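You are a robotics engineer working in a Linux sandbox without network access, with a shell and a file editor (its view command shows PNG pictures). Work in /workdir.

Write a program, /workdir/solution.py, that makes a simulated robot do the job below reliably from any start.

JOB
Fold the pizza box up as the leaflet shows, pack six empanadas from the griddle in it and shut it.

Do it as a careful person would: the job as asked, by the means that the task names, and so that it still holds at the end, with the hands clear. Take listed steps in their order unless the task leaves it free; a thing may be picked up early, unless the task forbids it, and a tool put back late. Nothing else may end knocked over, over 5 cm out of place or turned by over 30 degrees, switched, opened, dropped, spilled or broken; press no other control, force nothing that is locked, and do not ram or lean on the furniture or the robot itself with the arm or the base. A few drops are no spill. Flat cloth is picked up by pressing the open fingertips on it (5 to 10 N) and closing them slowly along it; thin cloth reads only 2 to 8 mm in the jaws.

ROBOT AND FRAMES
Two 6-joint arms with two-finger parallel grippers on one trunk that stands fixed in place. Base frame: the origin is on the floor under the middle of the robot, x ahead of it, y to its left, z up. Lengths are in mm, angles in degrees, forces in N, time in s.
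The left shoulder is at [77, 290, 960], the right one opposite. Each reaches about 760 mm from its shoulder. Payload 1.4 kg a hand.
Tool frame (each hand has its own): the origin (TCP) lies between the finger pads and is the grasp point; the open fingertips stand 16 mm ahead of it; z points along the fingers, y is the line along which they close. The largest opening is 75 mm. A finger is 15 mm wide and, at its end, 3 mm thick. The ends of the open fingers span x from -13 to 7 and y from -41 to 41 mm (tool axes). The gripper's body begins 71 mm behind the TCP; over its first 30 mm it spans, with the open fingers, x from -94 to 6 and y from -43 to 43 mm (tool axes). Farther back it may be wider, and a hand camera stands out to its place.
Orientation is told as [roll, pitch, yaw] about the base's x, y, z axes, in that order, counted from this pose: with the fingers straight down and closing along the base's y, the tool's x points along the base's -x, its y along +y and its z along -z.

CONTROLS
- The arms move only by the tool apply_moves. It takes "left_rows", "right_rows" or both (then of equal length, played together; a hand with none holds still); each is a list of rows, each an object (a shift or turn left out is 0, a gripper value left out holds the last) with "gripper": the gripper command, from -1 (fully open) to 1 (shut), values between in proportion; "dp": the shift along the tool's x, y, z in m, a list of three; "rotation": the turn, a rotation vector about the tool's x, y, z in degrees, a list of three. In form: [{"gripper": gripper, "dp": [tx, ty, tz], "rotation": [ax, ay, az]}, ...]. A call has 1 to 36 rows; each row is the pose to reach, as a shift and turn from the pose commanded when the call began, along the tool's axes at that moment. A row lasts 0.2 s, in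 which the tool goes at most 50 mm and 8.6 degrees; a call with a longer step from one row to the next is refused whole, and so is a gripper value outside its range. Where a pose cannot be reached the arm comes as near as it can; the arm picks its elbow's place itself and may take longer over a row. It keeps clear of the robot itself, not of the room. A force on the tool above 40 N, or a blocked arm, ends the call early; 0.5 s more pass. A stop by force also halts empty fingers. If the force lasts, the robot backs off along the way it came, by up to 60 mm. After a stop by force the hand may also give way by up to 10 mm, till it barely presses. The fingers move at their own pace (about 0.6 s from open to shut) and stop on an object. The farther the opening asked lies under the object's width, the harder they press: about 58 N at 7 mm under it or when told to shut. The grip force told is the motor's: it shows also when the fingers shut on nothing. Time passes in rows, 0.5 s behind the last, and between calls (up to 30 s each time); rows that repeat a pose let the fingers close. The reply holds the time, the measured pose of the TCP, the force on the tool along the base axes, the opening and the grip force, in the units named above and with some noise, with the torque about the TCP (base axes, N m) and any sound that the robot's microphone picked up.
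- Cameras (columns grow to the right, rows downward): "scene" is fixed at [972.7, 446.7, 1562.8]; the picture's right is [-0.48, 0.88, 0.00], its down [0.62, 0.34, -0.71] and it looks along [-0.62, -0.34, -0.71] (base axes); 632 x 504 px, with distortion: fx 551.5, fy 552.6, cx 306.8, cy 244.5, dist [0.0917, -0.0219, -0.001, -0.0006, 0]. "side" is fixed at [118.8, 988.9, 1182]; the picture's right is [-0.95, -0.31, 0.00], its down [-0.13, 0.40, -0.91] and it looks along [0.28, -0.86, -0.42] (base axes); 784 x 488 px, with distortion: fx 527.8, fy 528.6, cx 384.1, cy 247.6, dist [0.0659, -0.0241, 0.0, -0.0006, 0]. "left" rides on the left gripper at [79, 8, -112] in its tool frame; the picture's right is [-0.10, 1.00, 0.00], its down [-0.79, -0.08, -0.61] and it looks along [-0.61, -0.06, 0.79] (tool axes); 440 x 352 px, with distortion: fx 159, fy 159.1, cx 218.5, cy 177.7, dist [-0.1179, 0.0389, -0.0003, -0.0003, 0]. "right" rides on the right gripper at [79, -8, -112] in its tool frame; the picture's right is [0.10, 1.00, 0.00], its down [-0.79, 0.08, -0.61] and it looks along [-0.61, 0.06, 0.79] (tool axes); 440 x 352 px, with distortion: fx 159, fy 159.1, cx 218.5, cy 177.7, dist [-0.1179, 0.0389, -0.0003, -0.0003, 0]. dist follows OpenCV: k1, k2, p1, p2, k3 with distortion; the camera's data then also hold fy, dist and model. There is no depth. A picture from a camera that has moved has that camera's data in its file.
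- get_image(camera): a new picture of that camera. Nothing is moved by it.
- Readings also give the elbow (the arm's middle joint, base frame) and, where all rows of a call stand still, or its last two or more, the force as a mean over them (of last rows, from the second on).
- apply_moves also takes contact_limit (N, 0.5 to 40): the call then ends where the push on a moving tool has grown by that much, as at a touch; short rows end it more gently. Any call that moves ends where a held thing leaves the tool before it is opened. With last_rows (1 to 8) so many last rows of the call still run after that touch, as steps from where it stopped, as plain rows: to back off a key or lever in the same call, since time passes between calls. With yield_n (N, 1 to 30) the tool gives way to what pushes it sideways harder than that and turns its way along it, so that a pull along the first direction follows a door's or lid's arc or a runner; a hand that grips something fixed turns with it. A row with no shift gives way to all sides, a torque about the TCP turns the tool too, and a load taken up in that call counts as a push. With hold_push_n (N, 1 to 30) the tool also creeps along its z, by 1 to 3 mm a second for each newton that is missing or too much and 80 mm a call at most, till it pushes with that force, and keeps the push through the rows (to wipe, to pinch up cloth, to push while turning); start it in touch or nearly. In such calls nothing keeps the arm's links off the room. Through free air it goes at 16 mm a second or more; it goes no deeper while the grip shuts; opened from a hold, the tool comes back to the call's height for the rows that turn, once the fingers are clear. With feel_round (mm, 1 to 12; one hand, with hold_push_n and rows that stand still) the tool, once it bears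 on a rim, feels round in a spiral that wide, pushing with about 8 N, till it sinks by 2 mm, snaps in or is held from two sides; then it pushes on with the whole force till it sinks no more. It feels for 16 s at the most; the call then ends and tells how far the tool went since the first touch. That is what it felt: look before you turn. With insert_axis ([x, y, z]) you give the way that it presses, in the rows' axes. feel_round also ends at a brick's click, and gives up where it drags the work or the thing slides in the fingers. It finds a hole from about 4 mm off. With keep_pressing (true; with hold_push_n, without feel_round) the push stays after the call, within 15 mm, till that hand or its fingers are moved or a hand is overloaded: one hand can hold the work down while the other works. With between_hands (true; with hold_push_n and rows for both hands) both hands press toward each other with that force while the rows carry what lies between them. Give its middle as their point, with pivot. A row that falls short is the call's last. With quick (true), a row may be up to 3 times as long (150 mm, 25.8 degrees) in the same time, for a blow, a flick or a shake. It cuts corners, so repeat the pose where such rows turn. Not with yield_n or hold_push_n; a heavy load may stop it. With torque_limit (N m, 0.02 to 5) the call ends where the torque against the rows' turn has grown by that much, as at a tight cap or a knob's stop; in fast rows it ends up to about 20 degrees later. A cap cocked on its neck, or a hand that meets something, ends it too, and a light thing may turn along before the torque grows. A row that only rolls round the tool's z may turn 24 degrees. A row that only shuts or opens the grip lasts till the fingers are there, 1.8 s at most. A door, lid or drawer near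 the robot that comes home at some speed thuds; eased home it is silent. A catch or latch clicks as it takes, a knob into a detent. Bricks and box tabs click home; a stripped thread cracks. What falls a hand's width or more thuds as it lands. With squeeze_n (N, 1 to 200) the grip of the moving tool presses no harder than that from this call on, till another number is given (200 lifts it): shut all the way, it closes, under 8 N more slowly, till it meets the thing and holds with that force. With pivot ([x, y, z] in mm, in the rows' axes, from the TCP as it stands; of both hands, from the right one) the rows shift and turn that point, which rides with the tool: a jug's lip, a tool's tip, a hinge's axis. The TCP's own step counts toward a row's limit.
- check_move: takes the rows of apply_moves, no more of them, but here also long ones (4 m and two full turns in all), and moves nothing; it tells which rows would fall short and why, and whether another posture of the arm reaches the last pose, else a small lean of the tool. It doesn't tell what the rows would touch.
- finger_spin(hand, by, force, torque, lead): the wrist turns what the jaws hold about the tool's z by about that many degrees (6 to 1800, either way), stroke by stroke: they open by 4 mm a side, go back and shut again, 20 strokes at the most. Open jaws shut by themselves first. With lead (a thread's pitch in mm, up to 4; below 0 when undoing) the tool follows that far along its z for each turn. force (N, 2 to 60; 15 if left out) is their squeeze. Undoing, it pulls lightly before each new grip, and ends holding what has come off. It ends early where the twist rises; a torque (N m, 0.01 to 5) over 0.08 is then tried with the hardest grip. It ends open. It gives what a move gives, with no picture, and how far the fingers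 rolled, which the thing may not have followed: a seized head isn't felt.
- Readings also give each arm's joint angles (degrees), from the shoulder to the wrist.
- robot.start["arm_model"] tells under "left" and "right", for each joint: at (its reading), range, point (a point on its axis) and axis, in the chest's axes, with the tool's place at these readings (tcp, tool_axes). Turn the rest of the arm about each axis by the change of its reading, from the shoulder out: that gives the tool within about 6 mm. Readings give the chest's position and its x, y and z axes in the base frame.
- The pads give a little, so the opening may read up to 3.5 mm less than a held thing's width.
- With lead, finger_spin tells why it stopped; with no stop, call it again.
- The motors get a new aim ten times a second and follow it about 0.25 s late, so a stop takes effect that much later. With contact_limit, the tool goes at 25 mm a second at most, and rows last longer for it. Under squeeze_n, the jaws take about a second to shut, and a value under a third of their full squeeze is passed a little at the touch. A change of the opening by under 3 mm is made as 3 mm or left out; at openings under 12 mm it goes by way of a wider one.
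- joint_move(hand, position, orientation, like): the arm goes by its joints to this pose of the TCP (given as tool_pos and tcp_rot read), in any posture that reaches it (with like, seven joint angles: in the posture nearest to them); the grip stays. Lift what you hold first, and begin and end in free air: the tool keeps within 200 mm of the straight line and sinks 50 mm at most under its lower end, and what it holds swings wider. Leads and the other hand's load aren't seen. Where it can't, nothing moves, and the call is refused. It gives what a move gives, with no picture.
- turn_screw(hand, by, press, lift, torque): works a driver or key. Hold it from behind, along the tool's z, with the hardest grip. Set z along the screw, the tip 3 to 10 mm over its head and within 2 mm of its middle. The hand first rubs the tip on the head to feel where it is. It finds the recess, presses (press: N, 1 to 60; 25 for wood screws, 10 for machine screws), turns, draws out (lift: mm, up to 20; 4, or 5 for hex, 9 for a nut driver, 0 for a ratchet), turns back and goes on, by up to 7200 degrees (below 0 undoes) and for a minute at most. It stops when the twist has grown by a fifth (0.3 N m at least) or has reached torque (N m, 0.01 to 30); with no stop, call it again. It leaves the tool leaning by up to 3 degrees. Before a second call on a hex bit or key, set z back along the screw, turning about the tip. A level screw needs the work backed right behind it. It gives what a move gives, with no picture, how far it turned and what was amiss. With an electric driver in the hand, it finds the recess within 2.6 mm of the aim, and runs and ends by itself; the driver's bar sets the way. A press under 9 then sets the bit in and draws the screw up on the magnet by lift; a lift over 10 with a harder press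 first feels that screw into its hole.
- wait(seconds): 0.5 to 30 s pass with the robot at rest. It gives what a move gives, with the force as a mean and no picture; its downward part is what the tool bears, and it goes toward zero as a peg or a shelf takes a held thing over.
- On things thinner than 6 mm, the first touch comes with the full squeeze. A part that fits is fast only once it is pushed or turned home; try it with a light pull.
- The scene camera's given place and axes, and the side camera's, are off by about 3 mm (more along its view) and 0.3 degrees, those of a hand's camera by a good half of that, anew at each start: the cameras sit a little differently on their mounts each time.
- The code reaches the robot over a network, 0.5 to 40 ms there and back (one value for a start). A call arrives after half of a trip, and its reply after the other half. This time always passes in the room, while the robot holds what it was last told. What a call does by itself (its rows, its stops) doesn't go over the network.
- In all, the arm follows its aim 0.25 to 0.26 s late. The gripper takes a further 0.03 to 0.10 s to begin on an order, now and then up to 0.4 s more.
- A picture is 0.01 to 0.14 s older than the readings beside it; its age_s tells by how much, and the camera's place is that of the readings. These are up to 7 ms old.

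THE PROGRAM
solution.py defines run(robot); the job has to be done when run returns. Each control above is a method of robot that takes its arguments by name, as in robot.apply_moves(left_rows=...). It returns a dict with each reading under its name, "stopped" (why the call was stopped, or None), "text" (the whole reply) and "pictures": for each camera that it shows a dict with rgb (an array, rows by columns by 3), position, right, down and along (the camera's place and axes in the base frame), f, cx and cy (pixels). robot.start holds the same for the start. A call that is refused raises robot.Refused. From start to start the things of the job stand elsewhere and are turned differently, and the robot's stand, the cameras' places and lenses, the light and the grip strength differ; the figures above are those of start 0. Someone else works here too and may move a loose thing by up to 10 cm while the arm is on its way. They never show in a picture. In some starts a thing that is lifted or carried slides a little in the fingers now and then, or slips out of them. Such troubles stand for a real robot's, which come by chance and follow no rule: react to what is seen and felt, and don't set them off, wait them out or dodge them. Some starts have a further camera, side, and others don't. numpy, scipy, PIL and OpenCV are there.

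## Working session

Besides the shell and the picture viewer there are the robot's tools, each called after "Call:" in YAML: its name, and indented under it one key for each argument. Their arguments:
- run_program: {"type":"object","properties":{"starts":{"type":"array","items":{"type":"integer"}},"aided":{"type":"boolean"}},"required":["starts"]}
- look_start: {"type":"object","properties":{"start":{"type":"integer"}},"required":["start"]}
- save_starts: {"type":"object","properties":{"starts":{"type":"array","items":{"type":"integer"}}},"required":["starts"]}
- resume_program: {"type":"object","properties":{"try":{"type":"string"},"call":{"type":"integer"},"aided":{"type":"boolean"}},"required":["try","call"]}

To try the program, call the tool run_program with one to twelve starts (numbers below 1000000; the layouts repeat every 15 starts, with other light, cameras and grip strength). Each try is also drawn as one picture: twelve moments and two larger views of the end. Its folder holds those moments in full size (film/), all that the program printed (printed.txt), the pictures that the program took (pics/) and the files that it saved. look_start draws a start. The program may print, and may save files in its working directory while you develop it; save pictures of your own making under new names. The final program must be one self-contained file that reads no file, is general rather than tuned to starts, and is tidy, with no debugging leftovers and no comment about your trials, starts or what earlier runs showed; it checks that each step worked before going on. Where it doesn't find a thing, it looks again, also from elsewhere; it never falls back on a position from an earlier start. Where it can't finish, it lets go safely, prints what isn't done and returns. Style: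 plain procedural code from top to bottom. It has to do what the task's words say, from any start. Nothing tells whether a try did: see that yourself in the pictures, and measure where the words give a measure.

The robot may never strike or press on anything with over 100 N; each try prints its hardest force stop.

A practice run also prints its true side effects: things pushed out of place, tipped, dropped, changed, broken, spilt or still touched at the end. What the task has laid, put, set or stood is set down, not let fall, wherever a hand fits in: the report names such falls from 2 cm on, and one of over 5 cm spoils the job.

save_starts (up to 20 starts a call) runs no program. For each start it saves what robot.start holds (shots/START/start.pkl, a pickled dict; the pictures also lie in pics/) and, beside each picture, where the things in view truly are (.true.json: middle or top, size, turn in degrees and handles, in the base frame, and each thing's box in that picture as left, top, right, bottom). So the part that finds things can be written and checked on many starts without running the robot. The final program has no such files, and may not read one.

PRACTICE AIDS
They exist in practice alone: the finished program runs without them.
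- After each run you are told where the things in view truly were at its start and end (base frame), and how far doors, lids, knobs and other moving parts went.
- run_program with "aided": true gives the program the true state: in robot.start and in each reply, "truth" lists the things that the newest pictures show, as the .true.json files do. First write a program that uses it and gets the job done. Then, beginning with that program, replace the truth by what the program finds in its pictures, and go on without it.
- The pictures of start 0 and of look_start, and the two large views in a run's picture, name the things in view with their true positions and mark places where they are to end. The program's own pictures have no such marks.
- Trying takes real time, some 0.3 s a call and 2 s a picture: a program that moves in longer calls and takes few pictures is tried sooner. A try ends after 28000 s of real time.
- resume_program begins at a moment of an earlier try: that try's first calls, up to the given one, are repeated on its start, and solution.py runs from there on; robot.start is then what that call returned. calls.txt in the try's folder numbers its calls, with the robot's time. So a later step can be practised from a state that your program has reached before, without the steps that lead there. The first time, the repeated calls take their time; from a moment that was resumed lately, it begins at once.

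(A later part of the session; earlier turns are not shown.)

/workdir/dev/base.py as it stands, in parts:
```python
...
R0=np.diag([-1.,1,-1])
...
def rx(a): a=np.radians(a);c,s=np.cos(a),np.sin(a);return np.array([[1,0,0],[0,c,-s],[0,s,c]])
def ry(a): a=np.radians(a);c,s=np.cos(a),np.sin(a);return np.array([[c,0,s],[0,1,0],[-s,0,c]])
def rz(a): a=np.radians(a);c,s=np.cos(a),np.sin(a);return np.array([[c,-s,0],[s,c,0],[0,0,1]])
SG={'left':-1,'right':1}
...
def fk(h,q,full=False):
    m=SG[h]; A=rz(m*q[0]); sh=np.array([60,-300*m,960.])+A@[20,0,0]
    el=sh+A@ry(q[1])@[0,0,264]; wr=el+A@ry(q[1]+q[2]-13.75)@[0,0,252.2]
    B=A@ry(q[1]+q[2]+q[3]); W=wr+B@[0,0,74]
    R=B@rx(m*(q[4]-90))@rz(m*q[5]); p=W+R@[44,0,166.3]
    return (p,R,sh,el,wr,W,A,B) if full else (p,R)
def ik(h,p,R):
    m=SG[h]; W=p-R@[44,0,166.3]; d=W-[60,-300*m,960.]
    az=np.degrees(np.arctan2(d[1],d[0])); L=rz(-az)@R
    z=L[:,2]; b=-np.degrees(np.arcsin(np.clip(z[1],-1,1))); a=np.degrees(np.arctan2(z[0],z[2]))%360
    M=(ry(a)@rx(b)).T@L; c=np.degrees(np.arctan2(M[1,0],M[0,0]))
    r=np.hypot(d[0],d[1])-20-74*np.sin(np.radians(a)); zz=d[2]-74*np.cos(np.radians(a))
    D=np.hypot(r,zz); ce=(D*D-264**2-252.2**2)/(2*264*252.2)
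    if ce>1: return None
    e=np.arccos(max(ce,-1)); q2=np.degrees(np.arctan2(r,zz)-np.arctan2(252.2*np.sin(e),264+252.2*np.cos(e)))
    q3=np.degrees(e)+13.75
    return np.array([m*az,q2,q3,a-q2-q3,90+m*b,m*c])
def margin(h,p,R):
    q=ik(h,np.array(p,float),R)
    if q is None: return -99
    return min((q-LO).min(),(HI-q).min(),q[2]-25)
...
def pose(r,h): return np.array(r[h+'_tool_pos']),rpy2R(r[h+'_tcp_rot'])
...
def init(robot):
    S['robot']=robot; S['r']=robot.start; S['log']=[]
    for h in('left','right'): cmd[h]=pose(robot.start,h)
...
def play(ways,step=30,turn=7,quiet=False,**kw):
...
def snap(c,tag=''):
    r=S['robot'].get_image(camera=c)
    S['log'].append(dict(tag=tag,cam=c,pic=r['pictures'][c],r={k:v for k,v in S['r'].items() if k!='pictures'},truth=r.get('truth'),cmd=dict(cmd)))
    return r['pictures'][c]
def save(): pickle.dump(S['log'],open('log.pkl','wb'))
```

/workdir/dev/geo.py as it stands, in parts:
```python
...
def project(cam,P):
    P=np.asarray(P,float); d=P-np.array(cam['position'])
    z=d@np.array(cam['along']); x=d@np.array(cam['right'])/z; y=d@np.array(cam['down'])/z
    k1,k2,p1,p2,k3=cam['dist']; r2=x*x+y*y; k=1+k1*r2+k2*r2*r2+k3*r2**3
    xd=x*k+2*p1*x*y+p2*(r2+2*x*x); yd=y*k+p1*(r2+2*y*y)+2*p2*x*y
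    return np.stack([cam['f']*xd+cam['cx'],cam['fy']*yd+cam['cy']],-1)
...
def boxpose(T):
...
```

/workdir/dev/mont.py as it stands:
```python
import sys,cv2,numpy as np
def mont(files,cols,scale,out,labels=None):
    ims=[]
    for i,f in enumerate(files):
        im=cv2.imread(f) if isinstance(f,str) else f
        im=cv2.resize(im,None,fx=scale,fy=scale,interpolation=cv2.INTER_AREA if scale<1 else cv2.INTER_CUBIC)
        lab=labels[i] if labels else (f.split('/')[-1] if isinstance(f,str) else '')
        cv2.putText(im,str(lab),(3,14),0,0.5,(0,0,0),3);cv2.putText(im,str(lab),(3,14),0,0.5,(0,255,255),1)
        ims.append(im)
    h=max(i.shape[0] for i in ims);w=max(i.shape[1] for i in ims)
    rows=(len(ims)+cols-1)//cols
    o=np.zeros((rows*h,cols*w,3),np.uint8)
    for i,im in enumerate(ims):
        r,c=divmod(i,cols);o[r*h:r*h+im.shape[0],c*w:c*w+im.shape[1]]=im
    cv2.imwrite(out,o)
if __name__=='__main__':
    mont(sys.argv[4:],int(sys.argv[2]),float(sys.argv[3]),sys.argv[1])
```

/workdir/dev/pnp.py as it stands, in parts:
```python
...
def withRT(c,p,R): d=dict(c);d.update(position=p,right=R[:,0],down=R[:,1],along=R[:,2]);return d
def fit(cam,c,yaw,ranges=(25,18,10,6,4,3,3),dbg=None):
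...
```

```bash
cd /workdir/dev; cat > calfit.py <<'E'
import sys
from base import *
from scipy.optimize import least_squares
D=pickle.load(open(sys.argv[1]+'/cal.pkl','rb'))
def grav(h,q):
    p,R,sh,el,wr,W,A,B=fk(h,q,True); ms=[((sh+el)/2,1.3),((el+wr)/2,1.0),((wr+W)/2,0.8),(W+R@[0,0,70],0.9)]
    out=[]
    for o,ax,k in((sh,A[:,1],0),(el,A[:,1],1),(wr,A[:,1],2),(W,B[:,0]*SG[h],3)):
        out.append(sum(np.cross(c-o,[0,0,-m*9.81e-3])@ax for c,m in ms[k:]))
    return np.array(out)
def model(h,d,x,use):
    q=ik(h,d['pt'],d['Rt']); q2=q+x[:6]
    if 'g' in use: q2[1:5]+=grav(h,q)*x[6:10]
    if 's' in use: q2+=x[22:28]*(q-[20,35,80,50,90,0])/100
    if 'b' in use:
        e=ik(h,*d['cmd']); q2+=x[28:34]*np.tanh((e-q)/0.1)
    p,R=fk(h,q2)
    if 't' in use: p=p+R@x[10:13]; R=R@Rot.from_rotvec(x[13:16],degrees=True).as_matrix()
    if 'w' in use: Q=Rot.from_rotvec(x[19:22],degrees=True).as_matrix(); p=Q@(p-[400,150,743])+[400,150,743]+x[16:19];R=Q@R
    return p,R
for h in('left','right'):
    dd=[d for d in D if d['h']==h]
    for use in('','g','gt','gtw','gtws','gtwb'):
        def res(x):
            o=[]
            for d in dd:
                p,R=model(h,d,x,use); o.append(np.r_[p-d['ph'],4*Rot.from_matrix(R@d['Rh'].T).as_rotvec(degrees=True)])
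            return np.r_[np.ravel(o),x*0.1]
        o=least_squares(res,np.zeros(34)); e=o.fun[:-34].reshape(-1,6)/[1,1,1,4,4,4]
        print(h,use,np.round(np.sqrt((e**2).mean(0)),2).tolist(),np.round(o.x[abs(o.x)>1e-6],2).tolist())
E
python3 calfit.py ../runs/003_start6
```

```text
left  [2.3, 2.31, 2.37, 0.26, 0.28, 0.21] [0.11, -2.24, 3.39, -3.9, -0.82, -0.35]
left g [1.87, 2.1, 1.16, 0.26, 0.34, 0.24] [0.14, -4.19, 3.32, -3.83, -0.78, -0.33, 0.19, 0.02, 0.38, 1.21]
left gt [1.76, 2.12, 1.11, 0.22, 0.33, 0.25] [0.06, -3.98, 3.19, -3.83, -0.84, -0.08, 0.18, 0.03, 0.36, 1.12, 0.56, -0.34, -0.47, -0.08, -0.11, 0.34]
left gtw [0.94, 0.78, 0.67, 0.14, 0.18, 0.2] [0.02, -0.13, 0.3, -2.93, -1.03, 0.0, 0.04, 0.02, 0.57, 0.7, -0.44, -0.81, 0.25, -0.03, 0.05, 0.62, -7.85, 3.38, 4.37, 0.05, -0.69, 0.16]
left gtws [0.95, 0.75, 0.49, 0.13, 0.18, 0.19] [0.05, 1.06, 1.14, -3.34, -0.98, 0.0, -0.06, -0.11, 1.13, 2.94, -0.5, -0.82, -0.24, 0.01, 0.04, 0.63, -8.42, 3.6, 5.5, 0.06, -0.62, 0.2, -0.28, 0.46, -0.56, 0.79, 2.3, 0.02]
left gtwb [0.92, 0.75, 0.58, 0.14, 0.17, 0.17] [-0.02, 0.02, 0.81, -2.93, -1.11, -0.03, 0.02, -0.09, 0.55, 0.68, -0.41, -0.68, 0.02, -0.05, 0.03, 0.55, -8.12, 3.53, 3.8, 0.15, -0.65, 0.08, -0.07, 0.0, -0.11, -0.11, -0.0, -0.04]
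right  [1.22, 1.75, 1.54, 0.27, 0.25, 0.21] [0.12, 0.41, -0.77, 1.38, 1.51, 1.62]
right g [0.94, 1.66, 1.4, 0.24, 0.21, 0.21] [0.12, -0.13, -0.74, 1.07, 1.52, 1.63, 0.05, -0.03, 0.86, 0.35]
right gt [0.97, 1.57, 1.27, 0.16, 0.23, 0.21] [-0.03, 0.1, -0.64, 1.04, 1.32, 1.3, 0.04, -0.03, 0.72, 0.29, 0.44, 1.46, -1.08, 0.02, -0.24, 0.17]
right gtw [0.7, 1.07, 0.65, 0.15, 0.24, 0.22] [-0.48, -0.68, 1.59, 0.7, 0.67, 1.3, 0.09, -0.18, 0.5, 1.11, 0.98, 0.9, -0.98, -0.06, -0.26, 0.61, 3.51, 4.72, 5.51, -0.1, -1.09, 0.66]
right gtws [0.72, 1.05, 0.63, 0.16, 0.22, 0.18] [-0.22, -0.96, 0.28, 0.81, 0.73, 1.3, 0.17, -0.08, 0.66, 2.28, 0.88, 0.95, -1.35, -0.06, -0.26, 0.57, 2.03, 2.77, 6.49, -0.11, -0.98, 0.61, -0.76, 0.03, 1.33, 1.07, 1.11, 0.11]
right gtwb [0.59, 0.92, 0.65, 0.15, 0.24, 0.17] [-0.43, -0.24, 1.32, 0.64, 0.64, 1.34, 0.08, -0.19, 0.46, 0.99, 0.85, 1.02, -1.69, -0.08, -0.28, 0.56, 2.43, 3.24, 4.7, -0.26, -0.93, 0.6, -0.11, -0.01, -0.04, -0.04, -0.02, 0.04]
```

```bash
cd /workdir/dev; cat > cal6.py <<'E'
from base import *
from scipy.optimize import least_squares
def grav(h,q):
    p,R,sh,el,wr,W,A,B=fk(h,q,True); ms=[((sh+el)/2,1.3),((el+wr)/2,1.0),((wr+W)/2,0.8),(W+R@[0,0,70],0.9)]
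    return np.array([sum(np.cross(c-o,[0,0,-m*9.81e-3])@ax for c,m in ms[k:]) for o,ax,k in((sh,A[:,1],0),(el,A[:,1],1),(wr,A[:,1],2),(W,B[:,0]*SG[h],3))])
def model(h,pt,Rt,x):
    q=ik(h,pt,Rt); q2=q+x[:6]; q2[1:5]+=grav(h,q)*x[6:10]
    p,R=fk(h,q2); p=p+R@x[10:13]; R=R@Rot.from_rotvec(x[13:16],degrees=True).as_matrix()
    Q=Rot.from_rotvec(x[19:22],degrees=True).as_matrix(); return Q@(p-[400,150,743])+[400,150,743]+x[16:19],Q@R
def fitmodel(D,h):
    dd=[d for d in D if d['h']==h]
    def res(x):
        o=[]
        for d in dd:
            p,R=model(h,d['pt'],d['Rt'],x); o.append(np.r_[p-d['ph'],4*Rot.from_matrix(R@d['Rh'].T).as_rotvec(degrees=True)])
        return np.r_[np.ravel(o),x*0.2]
    return least_squares(res,np.zeros(22)).x
if __name__=='__main__':
    D=pickle.load(open('../runs/003_start6/cal.pkl','rb'))
    pickle.dump({h:fitmodel(D,h) for h in('left','right')},open('x6.pkl','wb'))
else:
    X=pickle.load(open('/workdir/dev/x6.pkl','rb'))
    def true(h,r=None): return model(h,*pose(r or S['r'],h),X[h])
    def reading(h,p,R):
        a,A=np.array(p,float),R
        for _ in range(3):
            b,B=model(h,a,A,X[h]); a=a+p-b; A=R@B.T@A
        return a,A
E
python3 cal6.py; python3 - <<'E'
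from cal6 import *
from pnp import *
from mont import mont
L=[l for l in pickle.load(open('../runs/003_start6/log.pkl','rb')) if l['tag']=='shape' and l['cam']=='right']
c,yaw=boxpose([t for l in L for t in l['truth']])
ims=[]
for l,pl in zip((L[0],L[2],L[3]),('y','x','x')):
    p,R,*_=fit(l['pic'],c,yaw); cam=withRT(l['pic'],p,R); pt,Rt=true('left',l['r'])
    print((p-pt)@Rt)
    a,z=np.meshgrid(np.arange(-110,110,.25),np.arange(-130,30,.25))
    P=np.stack([a,0*a-37.5,z],-1) if pl=='y' else np.stack([0*a+0,a,z],-1)
    px=project(cam,pt+P@Rt.T).astype(np.float32)
    im=cv2.remap(l['pic']['rgb'][...,::-1],px[...,0],px[...,1],cv2.INTER_CUBIC); im=(255*(im/255.)**0.6).astype(np.uint8)
    for k in range(-110,110,10): cv2.line(im,((k+110)*4,0),((k+110)*4,640),(0,0,255) if k==0 else (200,120,0),1)
    for k in range(-130,30,10): cv2.line(im,(0,(k+130)*4),(880,(k+130)*4),(0,0,255) if k==0 else (200,120,0),1)
    ims.append(im)
mont(ims[:2],2,1,'out/a.png')
E
```

```text
[ -12.5 -271.1  -81.6]
[-270.7    9.8  -84.6]
[-269.9   11.6  -84.6]
```

View /workdir/dev/out/a.png

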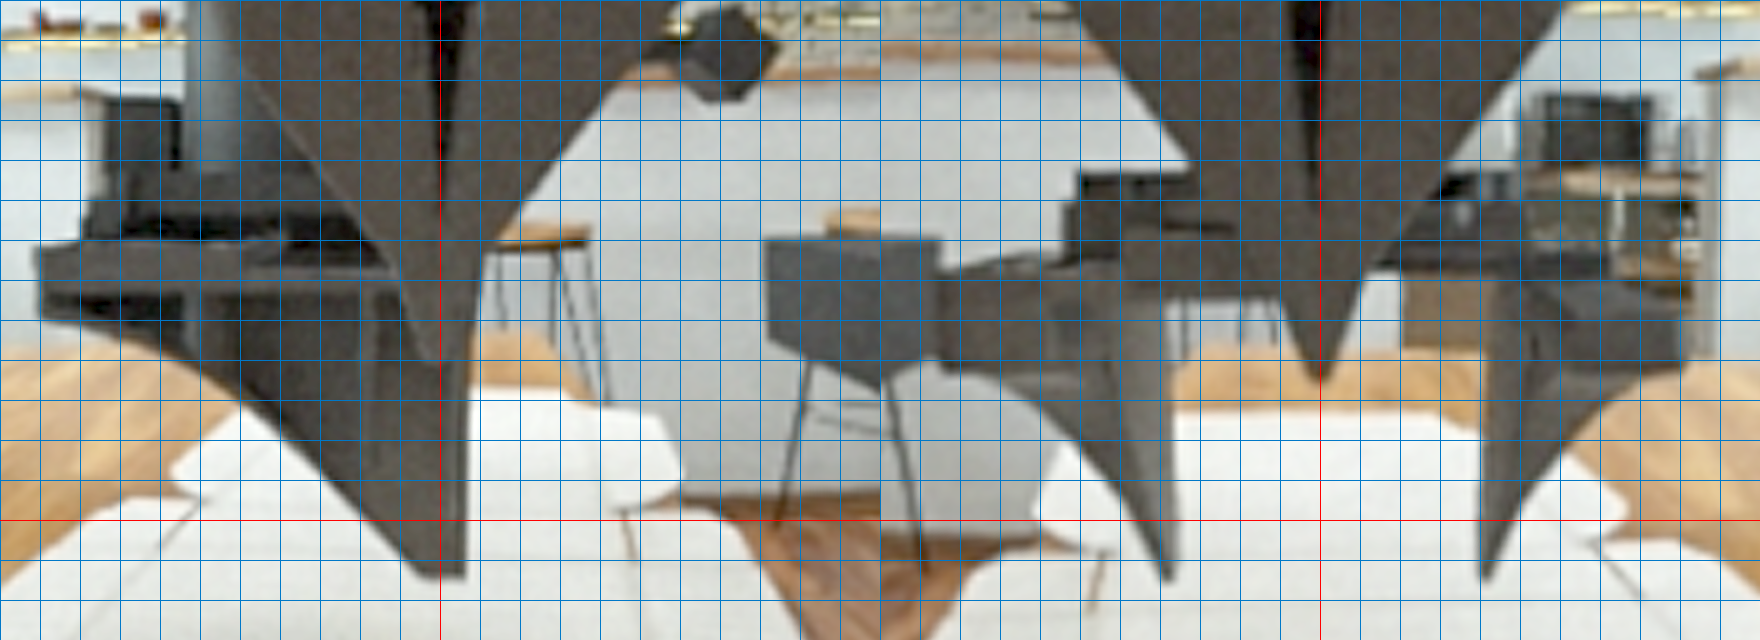

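```bash
cd /workdir
cat > dev/ex.py <<'E'
import sys
from cal6 import *
import base
from geo import boxpose
LOG=open('log.txt','w',buffering=1)
import builtins
def plog(*a): builtins.print(*a,file=LOG)
base.print=plog
B={}
SHORT={'left side':'LS','right side':'RS','left front ear':'LFE','right front ear':'RFE','left back ear':'LBE','right back ear':'RBE','front wall':'FW','wall top':'WT','inner wall':'IW','back wall':'BW','lid':'LID','left lid wing':'LW','right lid wing':'RW'}
def state(tag=''):
    T=S['r']['truth']; b=[t for t in T if t['name']=='pizza box']
    plog('  >',tag,'t',S['r']['clock'],(b[0]['centre'],b[0]['yaw'],b[0]['tilt']) if b else None,' '.join('%s=%.0f'%(SHORT.get(t['name'][10:],t['name'][10:]),t['now']) for t in T if 'now' in t))
def setbox(c=None,yaw=None):
    if c is None:
        b=[t for t in S['r']['truth'] if t['name']=='pizza box'][0]; c,yaw=b['centre'],b['yaw']
    B['c']=np.array([c[0],c[1],740.]);B['R']=rz(yaw)
def ori(psi,roll=0,pitch=0): return rz(psi)@rx(roll)@ry(pitch)@R0
def W(h,tip,R,w=None,f=0):
    "tip: box coords of pad tip of finger f (+1/-1, 0 middle) at opening w"
    Rw=B['R']@R; p=B['c']+B['R']@np.array(tip,float)-Rw@[0,f*(w or 0)/2,16]
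    a,A=reading(h,p,Rw)
    if margin(h,a,A)<0: plog('MARGIN',h,tip,ik(h,a,A))
    return a,A,(None if w is None else 1-w/37.5)
def tips(h):
    p,R=true(h); w=S['r'][h+'_gripper_width']
    plog('    tips',h[0],*[(p+R@[0,f*w/2,16]-B['c'])@B['R'] for f in(-1,1)])
def mv(h,*ws,tag='',**kw):
    r=play({h:[W(h,*w) for w in ws]},**kw); tips(h); state(tag); return r
E
cat > solution.py <<'E'
import sys; sys.path.insert(0,'/workdir/dev')
from ex import *
def run(robot):
    init(robot); setbox([408,156],8.3); h='left'
    mv(h,([95,0,80],ori(-90),70,-1)); snap('side')
    mv(h,([95,0,12],ori(-90,-2.5),70,-1)); snap('left')
    for z in(5,2,-1,-4,-8):
        mv(h,([95,0,z],ori(-90,-2.5),70,-1),tag=z)
    snap('left');snap('side')
    z=-6
    for w in (66,62,58,56,54):
        mv(h,([95,0,z],ori(-90,-2.5),w,-1),tag=w,squeeze_n=5)
    snap('left');snap('side')
    for a in(3,8,15,25,35,45):
        mv(h,([95,0,z],ori(-90,a),54,-1),tag=a,turn=3)
        if a in(15,45): snap('left');snap('side')
    mv(h,([95,0,z],ori(-90,a),75,-1),tag='open'); S['r']=robot.wait(seconds=2); state(); snap('side')
    mv(h,([80,0,60],ori(-90,a),75,-1),([80,0,100],ori(-90,0),75,-1)); S['r']=robot.wait(seconds=10); state()
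    save()
E
```

```text
(no output)
```

Call:
run_program:
  starts: [6]
  aided: true

```text
start 6: the program crashed; ended at 0 s after 0 calls; force stops 0; side effects: none; picture: runs/004_start6/film.png
truly, at the start (base frame, mm): pizza box middle [408.0, 156.0, 741.0], turned 8.0 degrees; empanada middle [358.0, -203.0, 757.0], turned -6.0 degrees; pizza box inside top [408.0, 158.0, 743.0], turned 8.0 degrees; empanada middle [460.0, -205.0, 757.0], turned 5.0 degrees; empanada middle [359.0, -125.0, 757.0], turned 3.0 degrees; empanada middle [563.0, -207.0, 757.0], turned -3.0 degrees; empanada middle [462.0, -127.0, 757.0], turned -4.0 degrees; empanada middle [565.0, -129.0, 757.0], turned 4.0 degrees; pizza box left side middle [283.0, 138.0, 741.0], turned to 0.0 degrees (shut 90.0, open 0.0); pizza box left front ear middle [301.0, 12.0, 741.0], turned to -0.0 degrees (shut 90.0, open 0.0); pizza box front wall middle [427.0, 30.0, 741.0], turned to -0.0 degrees (shut 90.0, open 0.0); pizza box wall top middle [431.0, 2.0, 741.0], turned to -0.0 degrees (shut 90.0, open 0.0); pizza box inner wall middle [435.0, -27.0, 741.0], turned to 0.0 degrees (shut 90.0, open 0.0); pizza box left back ear middle [265.0, 263.0, 741.0], turned to 0.0 degrees (shut 90.0, open 0.0); pizza box back wall middle [390.0, 282.0, 741.0], turned to -0.0 degrees (shut 90.0, open 0.0); griddle middle [461.0, -168.0, 745.0], turned -91.0 degrees
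truly, at the end (base frame, mm): pizza box middle [408.0, 156.0, 741.0], turned 8.0 degrees; empanada middle [358.0, -203.0, 757.0], turned -6.0 degrees; pizza box inside top [408.0, 158.0, 743.0], turned 8.0 degrees; empanada middle [460.0, -205.0, 757.0], turned 5.0 degrees; empanada middle [359.0, -125.0, 757.0], turned 3.0 degrees; empanada middle [563.0, -207.0, 757.0], turned -3.0 degrees; empanada middle [462.0, -127.0, 757.0], turned -4.0 degrees; empanada middle [565.0, -129.0, 757.0], turned 4.0 degrees; pizza box left side middle [283.0, 138.0, 741.0], turned to 0.0 degrees (shut 90.0, open 0.0); pizza box left front ear middle [301.0, 12.0, 741.0], turned to -0.0 degrees (shut 90.0, open 0.0); pizza box front wall middle [427.0, 30.0, 741.0], turned to -0.0 degrees (shut 90.0, open 0.0); pizza box wall top middle [431.0, 2.0, 741.0], turned to -0.0 degrees (shut 90.0, open 0.0); pizza box inner wall middle [435.0, -27.0, 741.0], turned to 0.0 degrees (shut 90.0, open 0.0); pizza box left back ear middle [265.0, 263.0, 741.0], turned to 0.0 degrees (shut 90.0, open 0.0); pizza box back wall middle [390.0, 282.0, 741.0], turned to -0.0 degrees (shut 90.0, open 0.0); griddle middle [461.0, -168.0, 745.0], turned -91.0 degrees
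truly, parts that move: pizza box left side turns from 90 (shut) to 0 (open) degrees: 0 at the start, 0 to 0 on the way, 0 at the end; pizza box left front ear turns from 90 (shut) to 0 (open) degrees: -0 at the start, -0 to -0 on the way, -0 at the end; pizza box front wall turns from 90 (shut) to 0 (open) degrees: -0 at the start, -0 to -0 on the way, -0 at the end; pizza box wall top turns from 90 (shut) to 0 (open) degrees: -0 at the start, -0 to -0 on the way, -0 at the end; pizza box inner wall turns from 90 (shut) to 0 (open) degrees: 0 at the start, 0 to 0 on the way, 0 at the end; pizza box left back ear turns from 90 (shut) to 0 (open) degrees: 0 at the start, 0 to 0 on the way, 0 at the end; pizza box back wall turns from 90 (shut) to 0 (open) degrees: -0 at the start, -0 to -0 on the way, -0 at the end
Traceback (most recent call last):
  File "solution.py", line 5, in run
    mv(h,([95,0,80],ori(-90),70,-1)); snap('side')
    ~~^^^^^^^^^^^^^^^^^^^^^^^^^^^^^^
  File "/workdir/dev/ex.py", line 29, in mv
    r=play({h:[W(h,*w) for w in ws]},**kw); tips(h); state(tag); return r
               ~^^^^^^
  File "/workdir/dev/ex.py", line 22, in W
    a,A=reading(h,p,Rw)
        ~~~~~~~^^^^^^^^
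  File "/workdir/dev/cal6.py", line 27, in reading
    b,B=model(h,a,A,X[h]); a=a+p-b; A=R@B.T@A
        ~~~~~^^^^^^^^^^^^
  File "/workdir/dev/cal6.py", line 7, in model
    q=ik(h,pt,Rt); q2=q+x[:6]; q2[1:5]+=grav(h,q)*x[6:10]
                      ~^~~~~~
TypeError: unsupported operand type(s) for +: 'NoneType' and 'float'
```

```bash
cd /workdir; sed -i 's/\[95,0,/[95,70,/g; s/\[80,0,/[80,70,/g' solution.py; sed -i 's/    if ce>1: return None/    ce=min(ce,1)/' dev/base.py
```

```text
(no output)
```

Call:
run_program:
  starts: [6]
  aided: true

```text
start 6: the program ran to its end; ended at 38 s after 33 calls; force stops 0; side effects: none; picture: runs/005_start6/film.png
truly, at the start (base frame, mm): pizza box middle [408.0, 156.0, 741.0], turned 8.0 degrees; empanada middle [358.0, -203.0, 757.0], turned -6.0 degrees; pizza box inside top [408.0, 158.0, 743.0], turned 8.0 degrees; empanada middle [460.0, -205.0, 757.0], turned 5.0 degrees; empanada middle [359.0, -125.0, 757.0], turned 3.0 degrees; empanada middle [563.0, -207.0, 757.0], turned -3.0 degrees; empanada middle [462.0, -127.0, 757.0], turned -4.0 degrees; empanada middle [565.0, -129.0, 757.0], turned 4.0 degrees; pizza box left side middle [283.0, 138.0, 741.0], turned to 0.0 degrees (shut 90.0, open 0.0); pizza box left front ear middle [301.0, 12.0, 741.0], turned to -0.0 degrees (shut 90.0, open 0.0); pizza box front wall middle [427.0, 30.0, 741.0], turned to -0.0 degrees (shut 90.0, open 0.0); pizza box wall top middle [431.0, 2.0, 741.0], turned to -0.0 degrees (shut 90.0, open 0.0); pizza box inner wall middle [435.0, -27.0, 741.0], turned to 0.0 degrees (shut 90.0, open 0.0); pizza box left back ear middle [265.0, 263.0, 741.0], turned to 0.0 degrees (shut 90.0, open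 0.0); pizza box back wall middle [390.0, 282.0, 741.0], turned to -0.0 degrees (shut 90.0, open 0.0); griddle middle [461.0, -168.0, 745.0], turned -91.0 degrees
truly, at the end (base frame, mm): pizza box middle [414.0, 157.0, 742.0], turned 9.0 degrees; empanada middle [358.0, -203.0, 757.0], turned -6.0 degrees; pizza box inside top [413.0, 158.0, 743.0], turned 9.0 degrees; empanada middle [460.0, -205.0, 757.0], turned 5.0 degrees; empanada middle [359.0, -125.0, 757.0], turned 3.0 degrees; empanada middle [563.0, -207.0, 757.0], turned -3.0 degrees; empanada middle [462.0, -127.0, 757.0], turned -4.0 degrees; empanada middle [565.0, -129.0, 757.0], turned 4.0 degrees; pizza box right back ear middle [520.0, 301.0, 742.0], turned to 0.0 degrees (shut 90.0, open 0.0); pizza box right side middle [539.0, 176.0, 742.0], turned to 0.4 degrees (shut 90.0, open 0.0); pizza box back wall middle [395.0, 283.0, 741.0], turned to -0.0 degrees (shut 90.0, open 0.0); pizza box right lid wing middle [491.0, 424.0, 742.0], turned to 0.0 degrees (shut 90.0, open 0.0); pizza box right front ear middle [559.0, 50.0, 742.0], turned to 0.0 degrees (shut 90.0, open 0.0); pizza box lid middle [376.0, 403.0, 741.0], turned to 0.0 degrees (shut 90.0, open 0.0); pizza box front wall middle [433.0, 31.0, 742.0], turned to 0.0 degrees (shut 90.0, open 0.0); pizza box leaflet middle [776.0, 176.0, 873.0], turned -101.0 degrees
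truly, parts that move: pizza box left side turns from 90 (shut) to 0 (open) degrees: 0 at the start, 0 to 0 on the way, 0 at the end; pizza box left front ear turns from 90 (shut) to 0 (open) degrees: -0 at the start, -0 to -0 on the way, -0 at the end; pizza box front wall turns from 90 (shut) to 0 (open) degrees: -0 at the start, -0 to -0 on the way, 0 at the end; pizza box wall top turns from 90 (shut) to 0 (open) degrees: -0 at the start, -0 to -0 on the way, 0 at the end; pizza box inner wall turns from 90 (shut) to 0 (open) degrees: 0 at the start, 0 to 0 on the way, 0 at the end; pizza box left back ear turns from 90 (shut) to 0 (open) degrees: 0 at the start, 0 to 0 on the way, 0 at the end; pizza box back wall turns from 90 (shut) to 0 (open) degrees: -0 at the start, -0 to -0 on the way, -0 at the end; pizza box right back ear turns from 90 (shut) to 0 (open) degrees: 0 at the start, 0 to 0 on the way, 0 at the end
```

```bash
cd /workdir; d=$(ls -d runs/* | tail -1); cat $d/log.txt; python3 dev/mont.py dev/out/a.png 3 1.2 $(ls $d/pics/*left.png | tail -n +2)
```

```text
l cmd [527.7 246.  837.2] err [-1.1 -3.7  1.7] [-0.1  0.1 -0. ] F [-13.5, 2.8, -0.9] w 70.0 0.0 []
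    tips l [93.3 66.4 81.8] [163.3  66.4  81.6]
  >  t 3.0 ([408.0, 156.0, 741.0], 8.0, 0) RBE=0 RS=0 BW=-0 RW=0 RFE=-0 LID=0 FW=-0
l cmd [528.2 245.8 768.1] err [-1.2 -0.   2.6] [ 0.2 -0.   0. ] F [-13.7, 2.7, 0.5] w 70.0 0.0 []
    tips l [93.8 70.1 14.5] [163.8  70.2  11.6]
  >  t 4.2 ([408.0, 156.0, 741.0], 8.0, 0) RBE=0 RS=0 BW=-0 RW=0 RFE=-0 LID=0 FW=-0
l cmd [528.1 245.8 761.1] err [-0.5 -0.5  3.5] [ 0.2 -0.1 -0.1] F [-2.0, 0.2, 0.2] w 70.0 0.1 []
    tips l [94.4 69.6  8.4] [164.3  69.6   5.5]
  > 5 t 5.0 ([408.0, 156.0, 741.0], 8.0, 0) RBE=0 RS=0 BW=-0 RW=0 RFE=-0 LID=0 FW=-0
l cmd [528.1 245.8 758.1] err [ 1.7 -0.2  3.4] [ 0.1 -0.6 -0.1] F [-9.8, 2.1, 2.2] w 70.0 0.1 []
    tips l [96.7 69.6  5.1] [166.7  69.5   2.8]
  > 2 t 5.7 ([408.0, 156.0, 741.0], 8.0, 0) RBE=0 RS=0 BW=-0 RW=0 RFE=-0 LID=0 FW=-0
l cmd [528.1 245.8 755.1] err [ 1.2 -0.3  4.6] [ 0.1 -0.6 -0.1] F [-0.4, 0.4, 0.7] w 70.0 0.1 []
    tips l [96.2 69.6  3.3] [166.2  69.5   1. ]
  > -1 t 6.5 ([408.0, 156.0, 741.0], 8.0, 0) RBE=0 RS=0 BW=-0 RW=0 RFE=-0 LID=0 FW=-0
l cmd [528.1 245.8 752.1] err [ 0.7 -0.2  6.1] [ 0.1 -0.5 -0.1] F [-3.1, 0.4, 0.8] w 70.0 0.4 []
    tips l [95.7 69.8  1.9] [165.7  69.7  -0.6]
  > -4 t 7.2 ([408.0, 156.0, 741.0], 8.0, 0) RBE=0 RS=0 BW=0 RW=0 RFE=-0 LID=-0 FW=-0
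l cmd [528.1 245.8 748.1] err [1.  0.  9.9] [ 0.1 -0.5 -0.1] F [-6.7, 1.2, 2.6] w 70.0 0.3 []
    tips l [96.  69.9  1.7] [166.   69.9  -0.8]
  > -8 t 8.0 ([408.0, 156.0, 741.0], 8.0, 0) RBE=0 RS=0 BW=0 RW=0 RFE=-0 LID=0 FW=-0
l cmd [526.2 245.5 750.2] err [2.  0.  8.2] [ 0.  -0.5 -0.1] F [4.6, -1.2, 1.8] w 66.0 0.0 []
    tips l [97.1 69.7  2. ] [163.1  69.6  -0.3]
  > 66 t 9.3 ([409.0, 156.0, 741.0], 8.0, 0) RBE=0 RS=0 BW=0 RW=0 RFE=0 LID=-0 FW=0
l cmd [524.2 245.2 750.2] err [ 3.  -0.   8.1] [-0.1 -0.6 -0.1] F [3.6, -1.4, 2.2] w 62.9 0.1 []
    tips l [97.6 69.6  1.9] [160.5  69.5  -0.3]
  > 62 t 10.6 ([409.0, 156.0, 741.0], 8.0, 0) RBE=0 RS=0 BW=0 RW=0 RFE=0 LID=-0 FW=0
l cmd [522.2 244.9 750.3] err [ 3.4 -0.2  7.8] [ 0.  -0.7 -0.1] F [2.3, -0.4, 3.1] w 57.0 0.0 []
    tips l [98.9 69.3  1.5] [155.9  69.2  -0.3]
  > 58 t 11.8 ([410.0, 156.0, 741.0], 8.0, 0) RBE=0 RS=0 BW=0 RW=0 RFE=0 LID=-0 FW=0
l cmd [521.3 244.8 750.4] err [ 4.1 -0.1  7.7] [-0.  -0.8 -0.1] F [4.5, -0.8, 2.7] w 57.0 0.1 []
    tips l [98.7 69.3  1.5] [155.7  69.2  -0.2]
  > 56 t 12.6 ([410.0, 156.0, 741.0], 8.0, 0) RBE=0 RS=0 BW=0 RW=0 RFE=0 LID=-0 FW=0
l cmd [520.3 244.7 750.4] err [4.2 0.1 8.1] [-0.1 -1.1 -0.1] F [-0.4, 0.7, 3.1] w 54.1 0.4 []
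    tips l [99.4 69.5  1.8] [153.5  69.4   0.4]
  > 54 t 13.8 ([410.0, 156.0, 741.0], 8.0, 0) RBE=0 RS=0 BW=0 RW=0 RFE=0 LID=-0 FW=0 WT=0
l cmd [519.1 244.5 751.9] err [ 4.2 -0.5  8.3] [-0.1 -0.6 -0.1] F [7.1, -1.1, 3.5] w 53.9 0.1 []
    tips l [99.2 68.9  2.1] [153.   68.8   5.5]
  > 3 t 14.9 ([410.0, 156.0, 741.0], 8.0, 0) RBE=0 RS=0 BW=0 RW=0 RFE=0 LID=-0 FW=0 LBE=0
l cmd [517.9 244.3 753.3] err [4.  0.1 8.2] [-0.1 -0.3 -0.2] F [5.3, -1.6, 3.5] w 53.9 0.1 []
    tips l [99.1 69.6  2.1] [152.4  69.4   9.9]
  > 8 t 15.8 ([410.0, 156.0, 741.0], 8.0, 0) RBE=0 RS=0 BW=0 RW=0 RFE=0 LID=-0 FW=0 LBE=0
l cmd [515.9 243.9 755. ] err [3.9 0.1 8.3] [-0.  -0.3 -0.1] F [3.9, -0.8, 4.7] w 53.9 0.1 []
    tips l [99.  69.5  2.2] [151.   69.5  16.5]
  > 15 t 17.0 ([410.0, 156.0, 741.0], 8.0, 0) RBE=0 RS=0 BW=0 RW=0 RFE=0 LID=-0 FW=0 LBE=0
l cmd [512.6 243.3 757.1] err [3.2 0.3 8.6] [ 0.1 -0.7 -0. ] F [1.8, -1.1, 6.3] w 53.9 0.1 []
    tips l [98.5 69.9  2.5] [147.   69.9  25.8]
  > 25 t 18.4 ([410.0, 156.0, 741.0], 8.0, 0) RBE=0 RS=0 BW=0 RW=0 RFE=0 LID=-0 FW=0 LBE=0
l cmd [508.8 242.5 758.6] err [5.9 1.1 8.8] [ 0.5 -1.1  0.6] F [-0.6, -0.7, 4.4] w 53.9 0.0 []
    tips l [101.5  70.3   2.5] [145.   70.6  34.3]
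  > 35 t 19.7 ([414.0, 157.0, 741.0], 9.0, 0) RBE=0 RS=0 BW=0 RW=0 RFE=0 LID=-0 FW=0 LBE=0
l cmd [504.5 241.5 759.5] err [5.2 0.4 8.2] [-0.1 -1.3  0.3] F [2.1, -0.1, 4.2] w 53.9 0.0 []
    tips l [100.8  69.6   2.2] [138.   70.   41.2]
  > 45 t 21.1 ([414.0, 157.0, 741.0], 9.0, 0) RBE=0 RS=0 BW=0 RW=0 RFE=0 LID=-0 FW=0 LBE=0
l cmd [511.9 242.5 766.9] err [ 5.4 -0.7  8.5] [ 0.1 -2.3 -0. ] F [-5.3, 2.9, 3.8] w 74.8 0.0 []
    tips l [101.6  68.5   2.2] [152.3  68.7  57.2]
  > open t 21.9 ([414.0, 157.0, 741.0], 9.0, 0) RBE=0 RS=0 BW=0 RW=0 RFE=0 LID=-0 FW=0 LBE=0
  >  t 24.4 ([414.0, 157.0, 741.0], 9.0, 0) RBE=0 RS=0 BW=0 RW=0 RFE=0 LID=-0 FW=0 LBE=0
l cmd [515.4 244.3 857.1] err [-1.1 -0.7  2.1] [ 0.2 -0.3 -0.2] F [4.6, -1.3, 0.1] w 74.8 0.0 []
    tips l [ 78.9  69.6 101.9] [153.7  69.3 102.3]
  >  t 27.2 ([414.0, 157.0, 742.0], 9.0, 0) RBE=0 RS=0 BW=-0 RW=0 RFE=0 LID=0 FW=0
  >  t 37.8 ([414.0, 157.0, 742.0], 9.0, 0) RBE=0 RS=0 BW=-0 RW=0 RFE=0 LID=0 FW=0
```

```bash
cd /workdir; python3 - <<'E'
import sys,glob; sys.path.insert(0,'dev')
from mont import *
f=sorted(glob.glob('runs/005_start6/pics/*left.png'))[1:5]
mont([cv2.imread(x)[110:210,140:310] for x in f],2,4.5,'dev/out/a.png')
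E
```

```text
(no output)
```

View /workdir/dev/out/a.png

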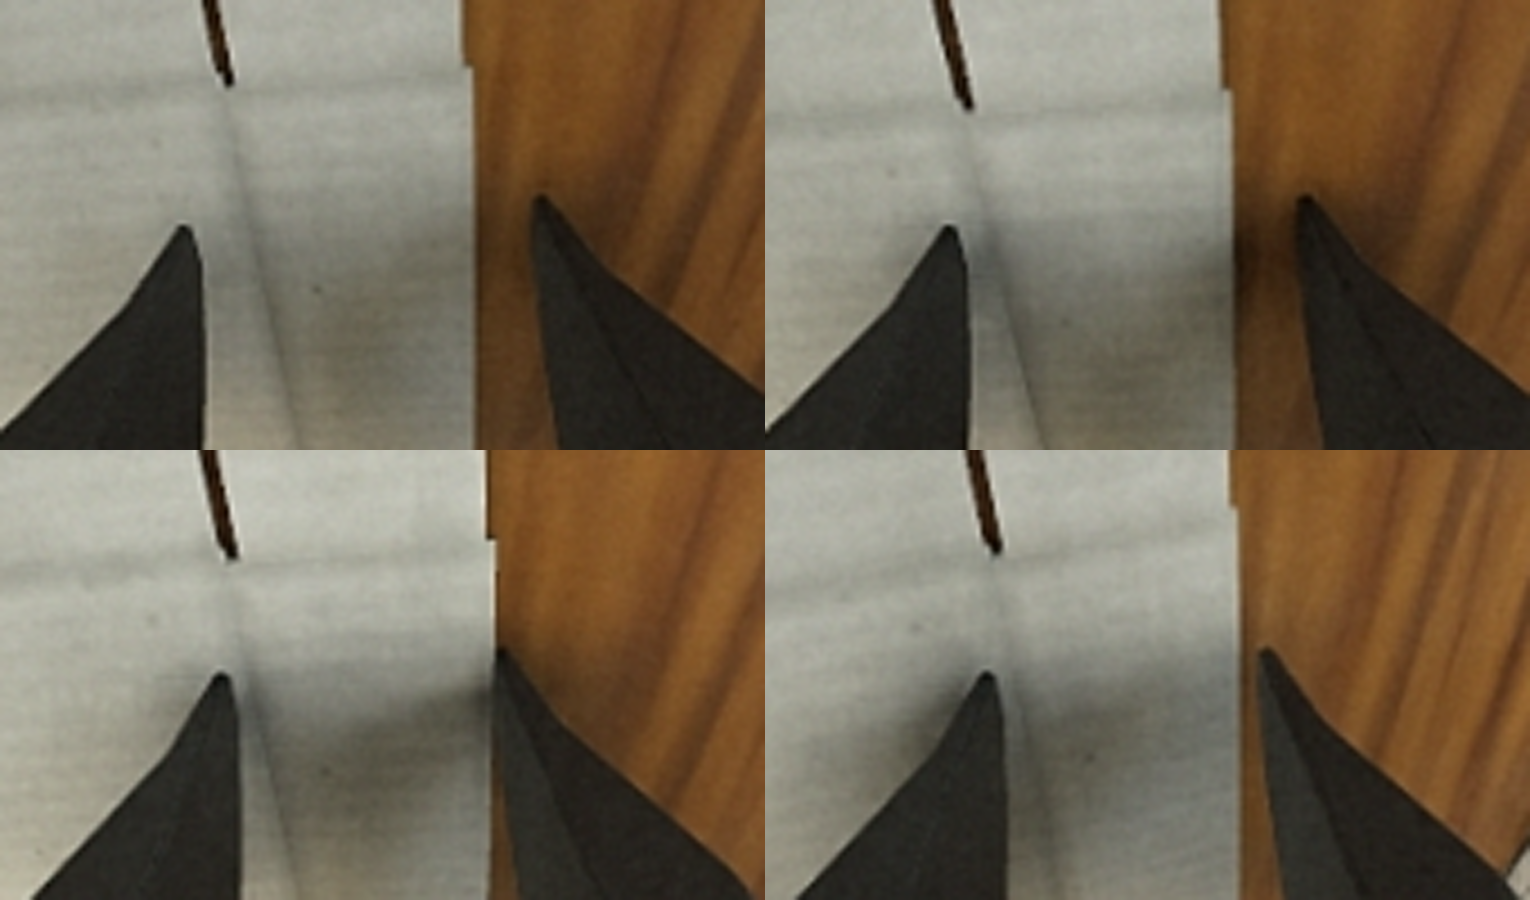

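```bash
cd /workdir; python3 - <<'E'
s=open('dev/ex.py').read()
s=s.replace('def W(h,tip,R,w=None,f=0):','def W(h,tip,R,w=None,f=0,g=None):').replace('return a,A,(None if w is None else 1-w/37.5)','return a,A,(g if g is not None else None if w is None else 1-w/37.5)')
s=s.replace('''    r=play({h:[W(h,*w) for w in ws]},**kw); tips(h); state(tag); return r''','''    r=play({h:[W(h,*w) for w in ws]},quiet=True,**kw); brief([h],tag); return r
def mv2(wl,wr,tag='',**kw):
    r=play({'left':[W('left',*w) for w in wl],'right':[W('right',*w) for w in wr]},quiet=True,**kw); brief(['left','right'],tag); return r
PREV={}
def brief(hs,tag=''):
    r=S['r']; s=str(tag)+': '
    for h in hs:
        p,R=true(h); w=r[h+'_gripper_width']; t=[(p+R@[0,f*w/2,16]-B['c'])@B['R'] for f in(-1,1)]
        s+='%s %s%s lag%s w%.0f/%.1f '%(h[0],t[0].round().astype(int),t[1].round().astype(int) if w>3 else '',((pose(r,h)[0]-cmd[h][0])@B['R']).round().astype(int),w,r[h+'_grasp_force'])
    now={}
    for t in r['truth']:
        if t['name']=='pizza box': now['box']='%.0f,%.0f,%.0f/%.0f/%.0f'%(*t['centre'],t['yaw'],t['tilt'])
        if 'now' in t: now[SHORT.get(t['name'][10:],t['name'][10:])]=int(round(t['now']))
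    s+=' '.join('%s=%s'%(k,v) for k,v in now.items() if PREV.get(k,0)!=v); PREV.update(now)
    plog(s,*[l for l in r['text'].split('\\n') if 'sound' in l or 'hear' in l or 'click' in l])
def wait(t,tag='wait'):
    S['r']=S['robot'].wait(seconds=t); brief([],tag)''')
open('dev/ex.py','w').write(s)
E
cat > solution.py <<'E'
import sys; sys.path.insert(0,'/workdir/dev')
from ex import *
def run(robot):
    init(robot); setbox([408,156],8.3); h='left'
    mv(h,([92,70,80],ori(-90),70,-1))
    mv(h,([92,70,12],ori(-90,-2.5),70,-1)); snap('left')
    z=-10
    mv(h,([92,70,z],ori(-90,-2.5),70,-1),step=4)
    mv(h,([92,70,z],ori(-90,-2.5),58,-1,1),squeeze_n=4)
    wait(1);snap('left')
    for a in(3,8,15,25,35,45):
        mv(h,([92,70,z],ori(-90,a),56,-1,1),tag=a,turn=3)
        if a in(15,45): snap('left');snap('side')
    mv(h,([92,70,z],ori(-90,a),75,-1),tag='open'); wait(2); snap('side')
    mv(h,([70,70,60],ori(-90,a),75,-1),([70,70,100],ori(-90,0),75,-1)); wait(10)
    save()
E
```

```text
(no output)
```

Call:
run_program:
  starts: [6]
  aided: true

```text
start 6: the program ran to its end; ended at 34 s after 22 calls; force stops 0; side effects: none; picture: runs/006_start6/film.png
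truly, at the start (base frame, mm): pizza box middle [408.0, 156.0, 741.0], turned 8.0 degrees; empanada middle [358.0, -203.0, 757.0], turned -6.0 degrees; pizza box inside top [408.0, 158.0, 743.0], turned 8.0 degrees; empanada middle [460.0, -205.0, 757.0], turned 5.0 degrees; empanada middle [359.0, -125.0, 757.0], turned 3.0 degrees; empanada middle [563.0, -207.0, 757.0], turned -3.0 degrees; empanada middle [462.0, -127.0, 757.0], turned -4.0 degrees; empanada middle [565.0, -129.0, 757.0], turned 4.0 degrees; pizza box left side middle [283.0, 138.0, 741.0], turned to 0.0 degrees (shut 90.0, open 0.0); pizza box left front ear middle [301.0, 12.0, 741.0], turned to -0.0 degrees (shut 90.0, open 0.0); pizza box front wall middle [427.0, 30.0, 741.0], turned to -0.0 degrees (shut 90.0, open 0.0); pizza box wall top middle [431.0, 2.0, 741.0], turned to -0.0 degrees (shut 90.0, open 0.0); pizza box inner wall middle [435.0, -27.0, 741.0], turned to 0.0 degrees (shut 90.0, open 0.0); pizza box left back ear middle [265.0, 263.0, 741.0], turned to 0.0 degrees (shut 90.0, open 0.0); pizza box back wall middle [390.0, 282.0, 741.0], turned to -0.0 degrees (shut 90.0, open 0.0); griddle middle [461.0, -168.0, 745.0], turned -91.0 degrees
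truly, at the end (base frame, mm): pizza box middle [419.0, 158.0, 742.0], turned 8.0 degrees; empanada middle [358.0, -203.0, 757.0], turned -6.0 degrees; pizza box inside top [418.0, 160.0, 743.0], turned 8.0 degrees; empanada middle [460.0, -205.0, 757.0], turned 5.0 degrees; empanada middle [359.0, -125.0, 757.0], turned 3.0 degrees; empanada middle [563.0, -207.0, 757.0], turned -3.0 degrees; empanada middle [462.0, -127.0, 757.0], turned -4.0 degrees; empanada middle [565.0, -129.0, 757.0], turned 4.0 degrees; pizza box right back ear middle [526.0, 302.0, 742.0], turned to 0.0 degrees (shut 90.0, open 0.0); pizza box right side middle [544.0, 176.0, 742.0], turned to 0.0 degrees (shut 90.0, open 0.0); pizza box back wall middle [400.0, 284.0, 741.0], turned to -0.0 degrees (shut 90.0, open 0.0); pizza box right lid wing middle [498.0, 425.0, 742.0], turned to 0.0 degrees (shut 90.0, open 0.0); pizza box right front ear middle [563.0, 50.0, 742.0], turned to 0.0 degrees (shut 90.0, open 0.0); pizza box lid middle [382.0, 405.0, 741.0], turned to 0.0 degrees (shut 90.0, open 0.0); pizza box front wall middle [437.0, 32.0, 742.0], turned to 0.0 degrees (shut 90.0, open 0.0); pizza box left back ear middle [275.0, 265.0, 742.0], turned to 0.0 degrees (shut 90.0, open 0.0)
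truly, parts that move: pizza box left side turns from 90 (shut) to 0 (open) degrees: 0 at the start, 0 to 0 on the way, 0 at the end; pizza box left front ear turns from 90 (shut) to 0 (open) degrees: -0 at the start, -0 to -0 on the way, -0 at the end; pizza box front wall turns from 90 (shut) to 0 (open) degrees: -0 at the start, -0 to -0 on the way, 0 at the end; pizza box wall top turns from 90 (shut) to 0 (open) degrees: -0 at the start, -0 to -0 on the way, -0 at the end; pizza box inner wall turns from 90 (shut) to 0 (open) degrees: 0 at the start, 0 to 0 on the way, 0 at the end; pizza box left back ear turns from 90 (shut) to 0 (open) degrees: 0 at the start, 0 to 0 on the way, 0 at the end; pizza box back wall turns from 90 (shut) to 0 (open) degrees: -0 at the start, -0 to -0 on the way, -0 at the end; pizza box right back ear turns from 90 (shut) to 0 (open) degrees: 0 at the start, 0 to 0 on the way, 0 at the end
```

```bash
cd /workdir; d=$(ls -d runs/* | tail -1); cat $d/log.txt
```

```text
: l [89 67 82][159  67  82] lag[-3 -3  2] w70/0.0 box=408,156,741/8/0
: l [90 71 14][160  71  10] lag[-2  1  2] w70/0.0 
: l [93 69  1][163  69  -1] lag[ 1 -1 12] w70/0.1 
: l [99 68  1][152  68   0] lag[ 4 -2 12] w53/2.9 box=409,156,741/8/0
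wait: 
3: l [103  68   2][141  68   5] lag[ 2 -2 12] w38/0.7 box=411,156,741/8/0 RS=1
8: l [109  69   2][130  69   5] lag[ 0 -1 10] w20/0.3 box=414,157,741/9/0
15: l [119  70   2] lag[0 0 5] w0/0.2 box=419,158,741/8/0 RS=0
25: l [118  69   2] lag[ 1 -1  0] w0/0.0 
35: l [114  71   3] lag[ 0  1 -3] w0/0.0 box=419,158,742/8/0
45: l [112  71  11] lag[0 1 2] w0/0.0 
open: l [103  68   2][153  68  58] lag[10 -2 13] w75/0.1 box=419,158,741/8/0
wait: 
: l [ 68  70 101][143  70 101] lag[-2  0  1] w75/0.0 box=419,158,742/8/0
wait: 
```

```bash
cd /workdir; cat > solution.py <<'E'
import sys; sys.path.insert(0,'/workdir/dev')
from ex import *
def run(robot):
    init(robot); setbox([408,156],8.3); h='left'
    mv(h,([-170,60,100],ori(-90,10),40,-1))
    Rh=ori(50,0,-25)
    mv('right',([0,-50,100],Rh,0),([0,-50,15],Rh,0)); mv('right',([0,-50,-20],Rh,0),step=5)
    for a,push in((30,3),(30,10),(15,10),(45,10)):
        plog('--- tilt',a,'push',push)
        R=ori(-90,a)
        mv(h,([-165,40,30],R,40,-1),([-165,40,10],R,40,-1))
        mv(h,([-165,40,-4],R,40,-1),step=4)
        mv(h,([-153,40,-4],R,40,-1),step=3)
        mv(h,([-153+push,40,-4],R,40,-1),step=3); snap('left')
        for z in(2,6,10,14):
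            mv(h,([-153+push,40,z],R,40,-1),step=3,tag=z)
        snap('left')
        mv(h,([-170,40,14],R,40,-1))
    save()
E
```

```text
(no output)
```

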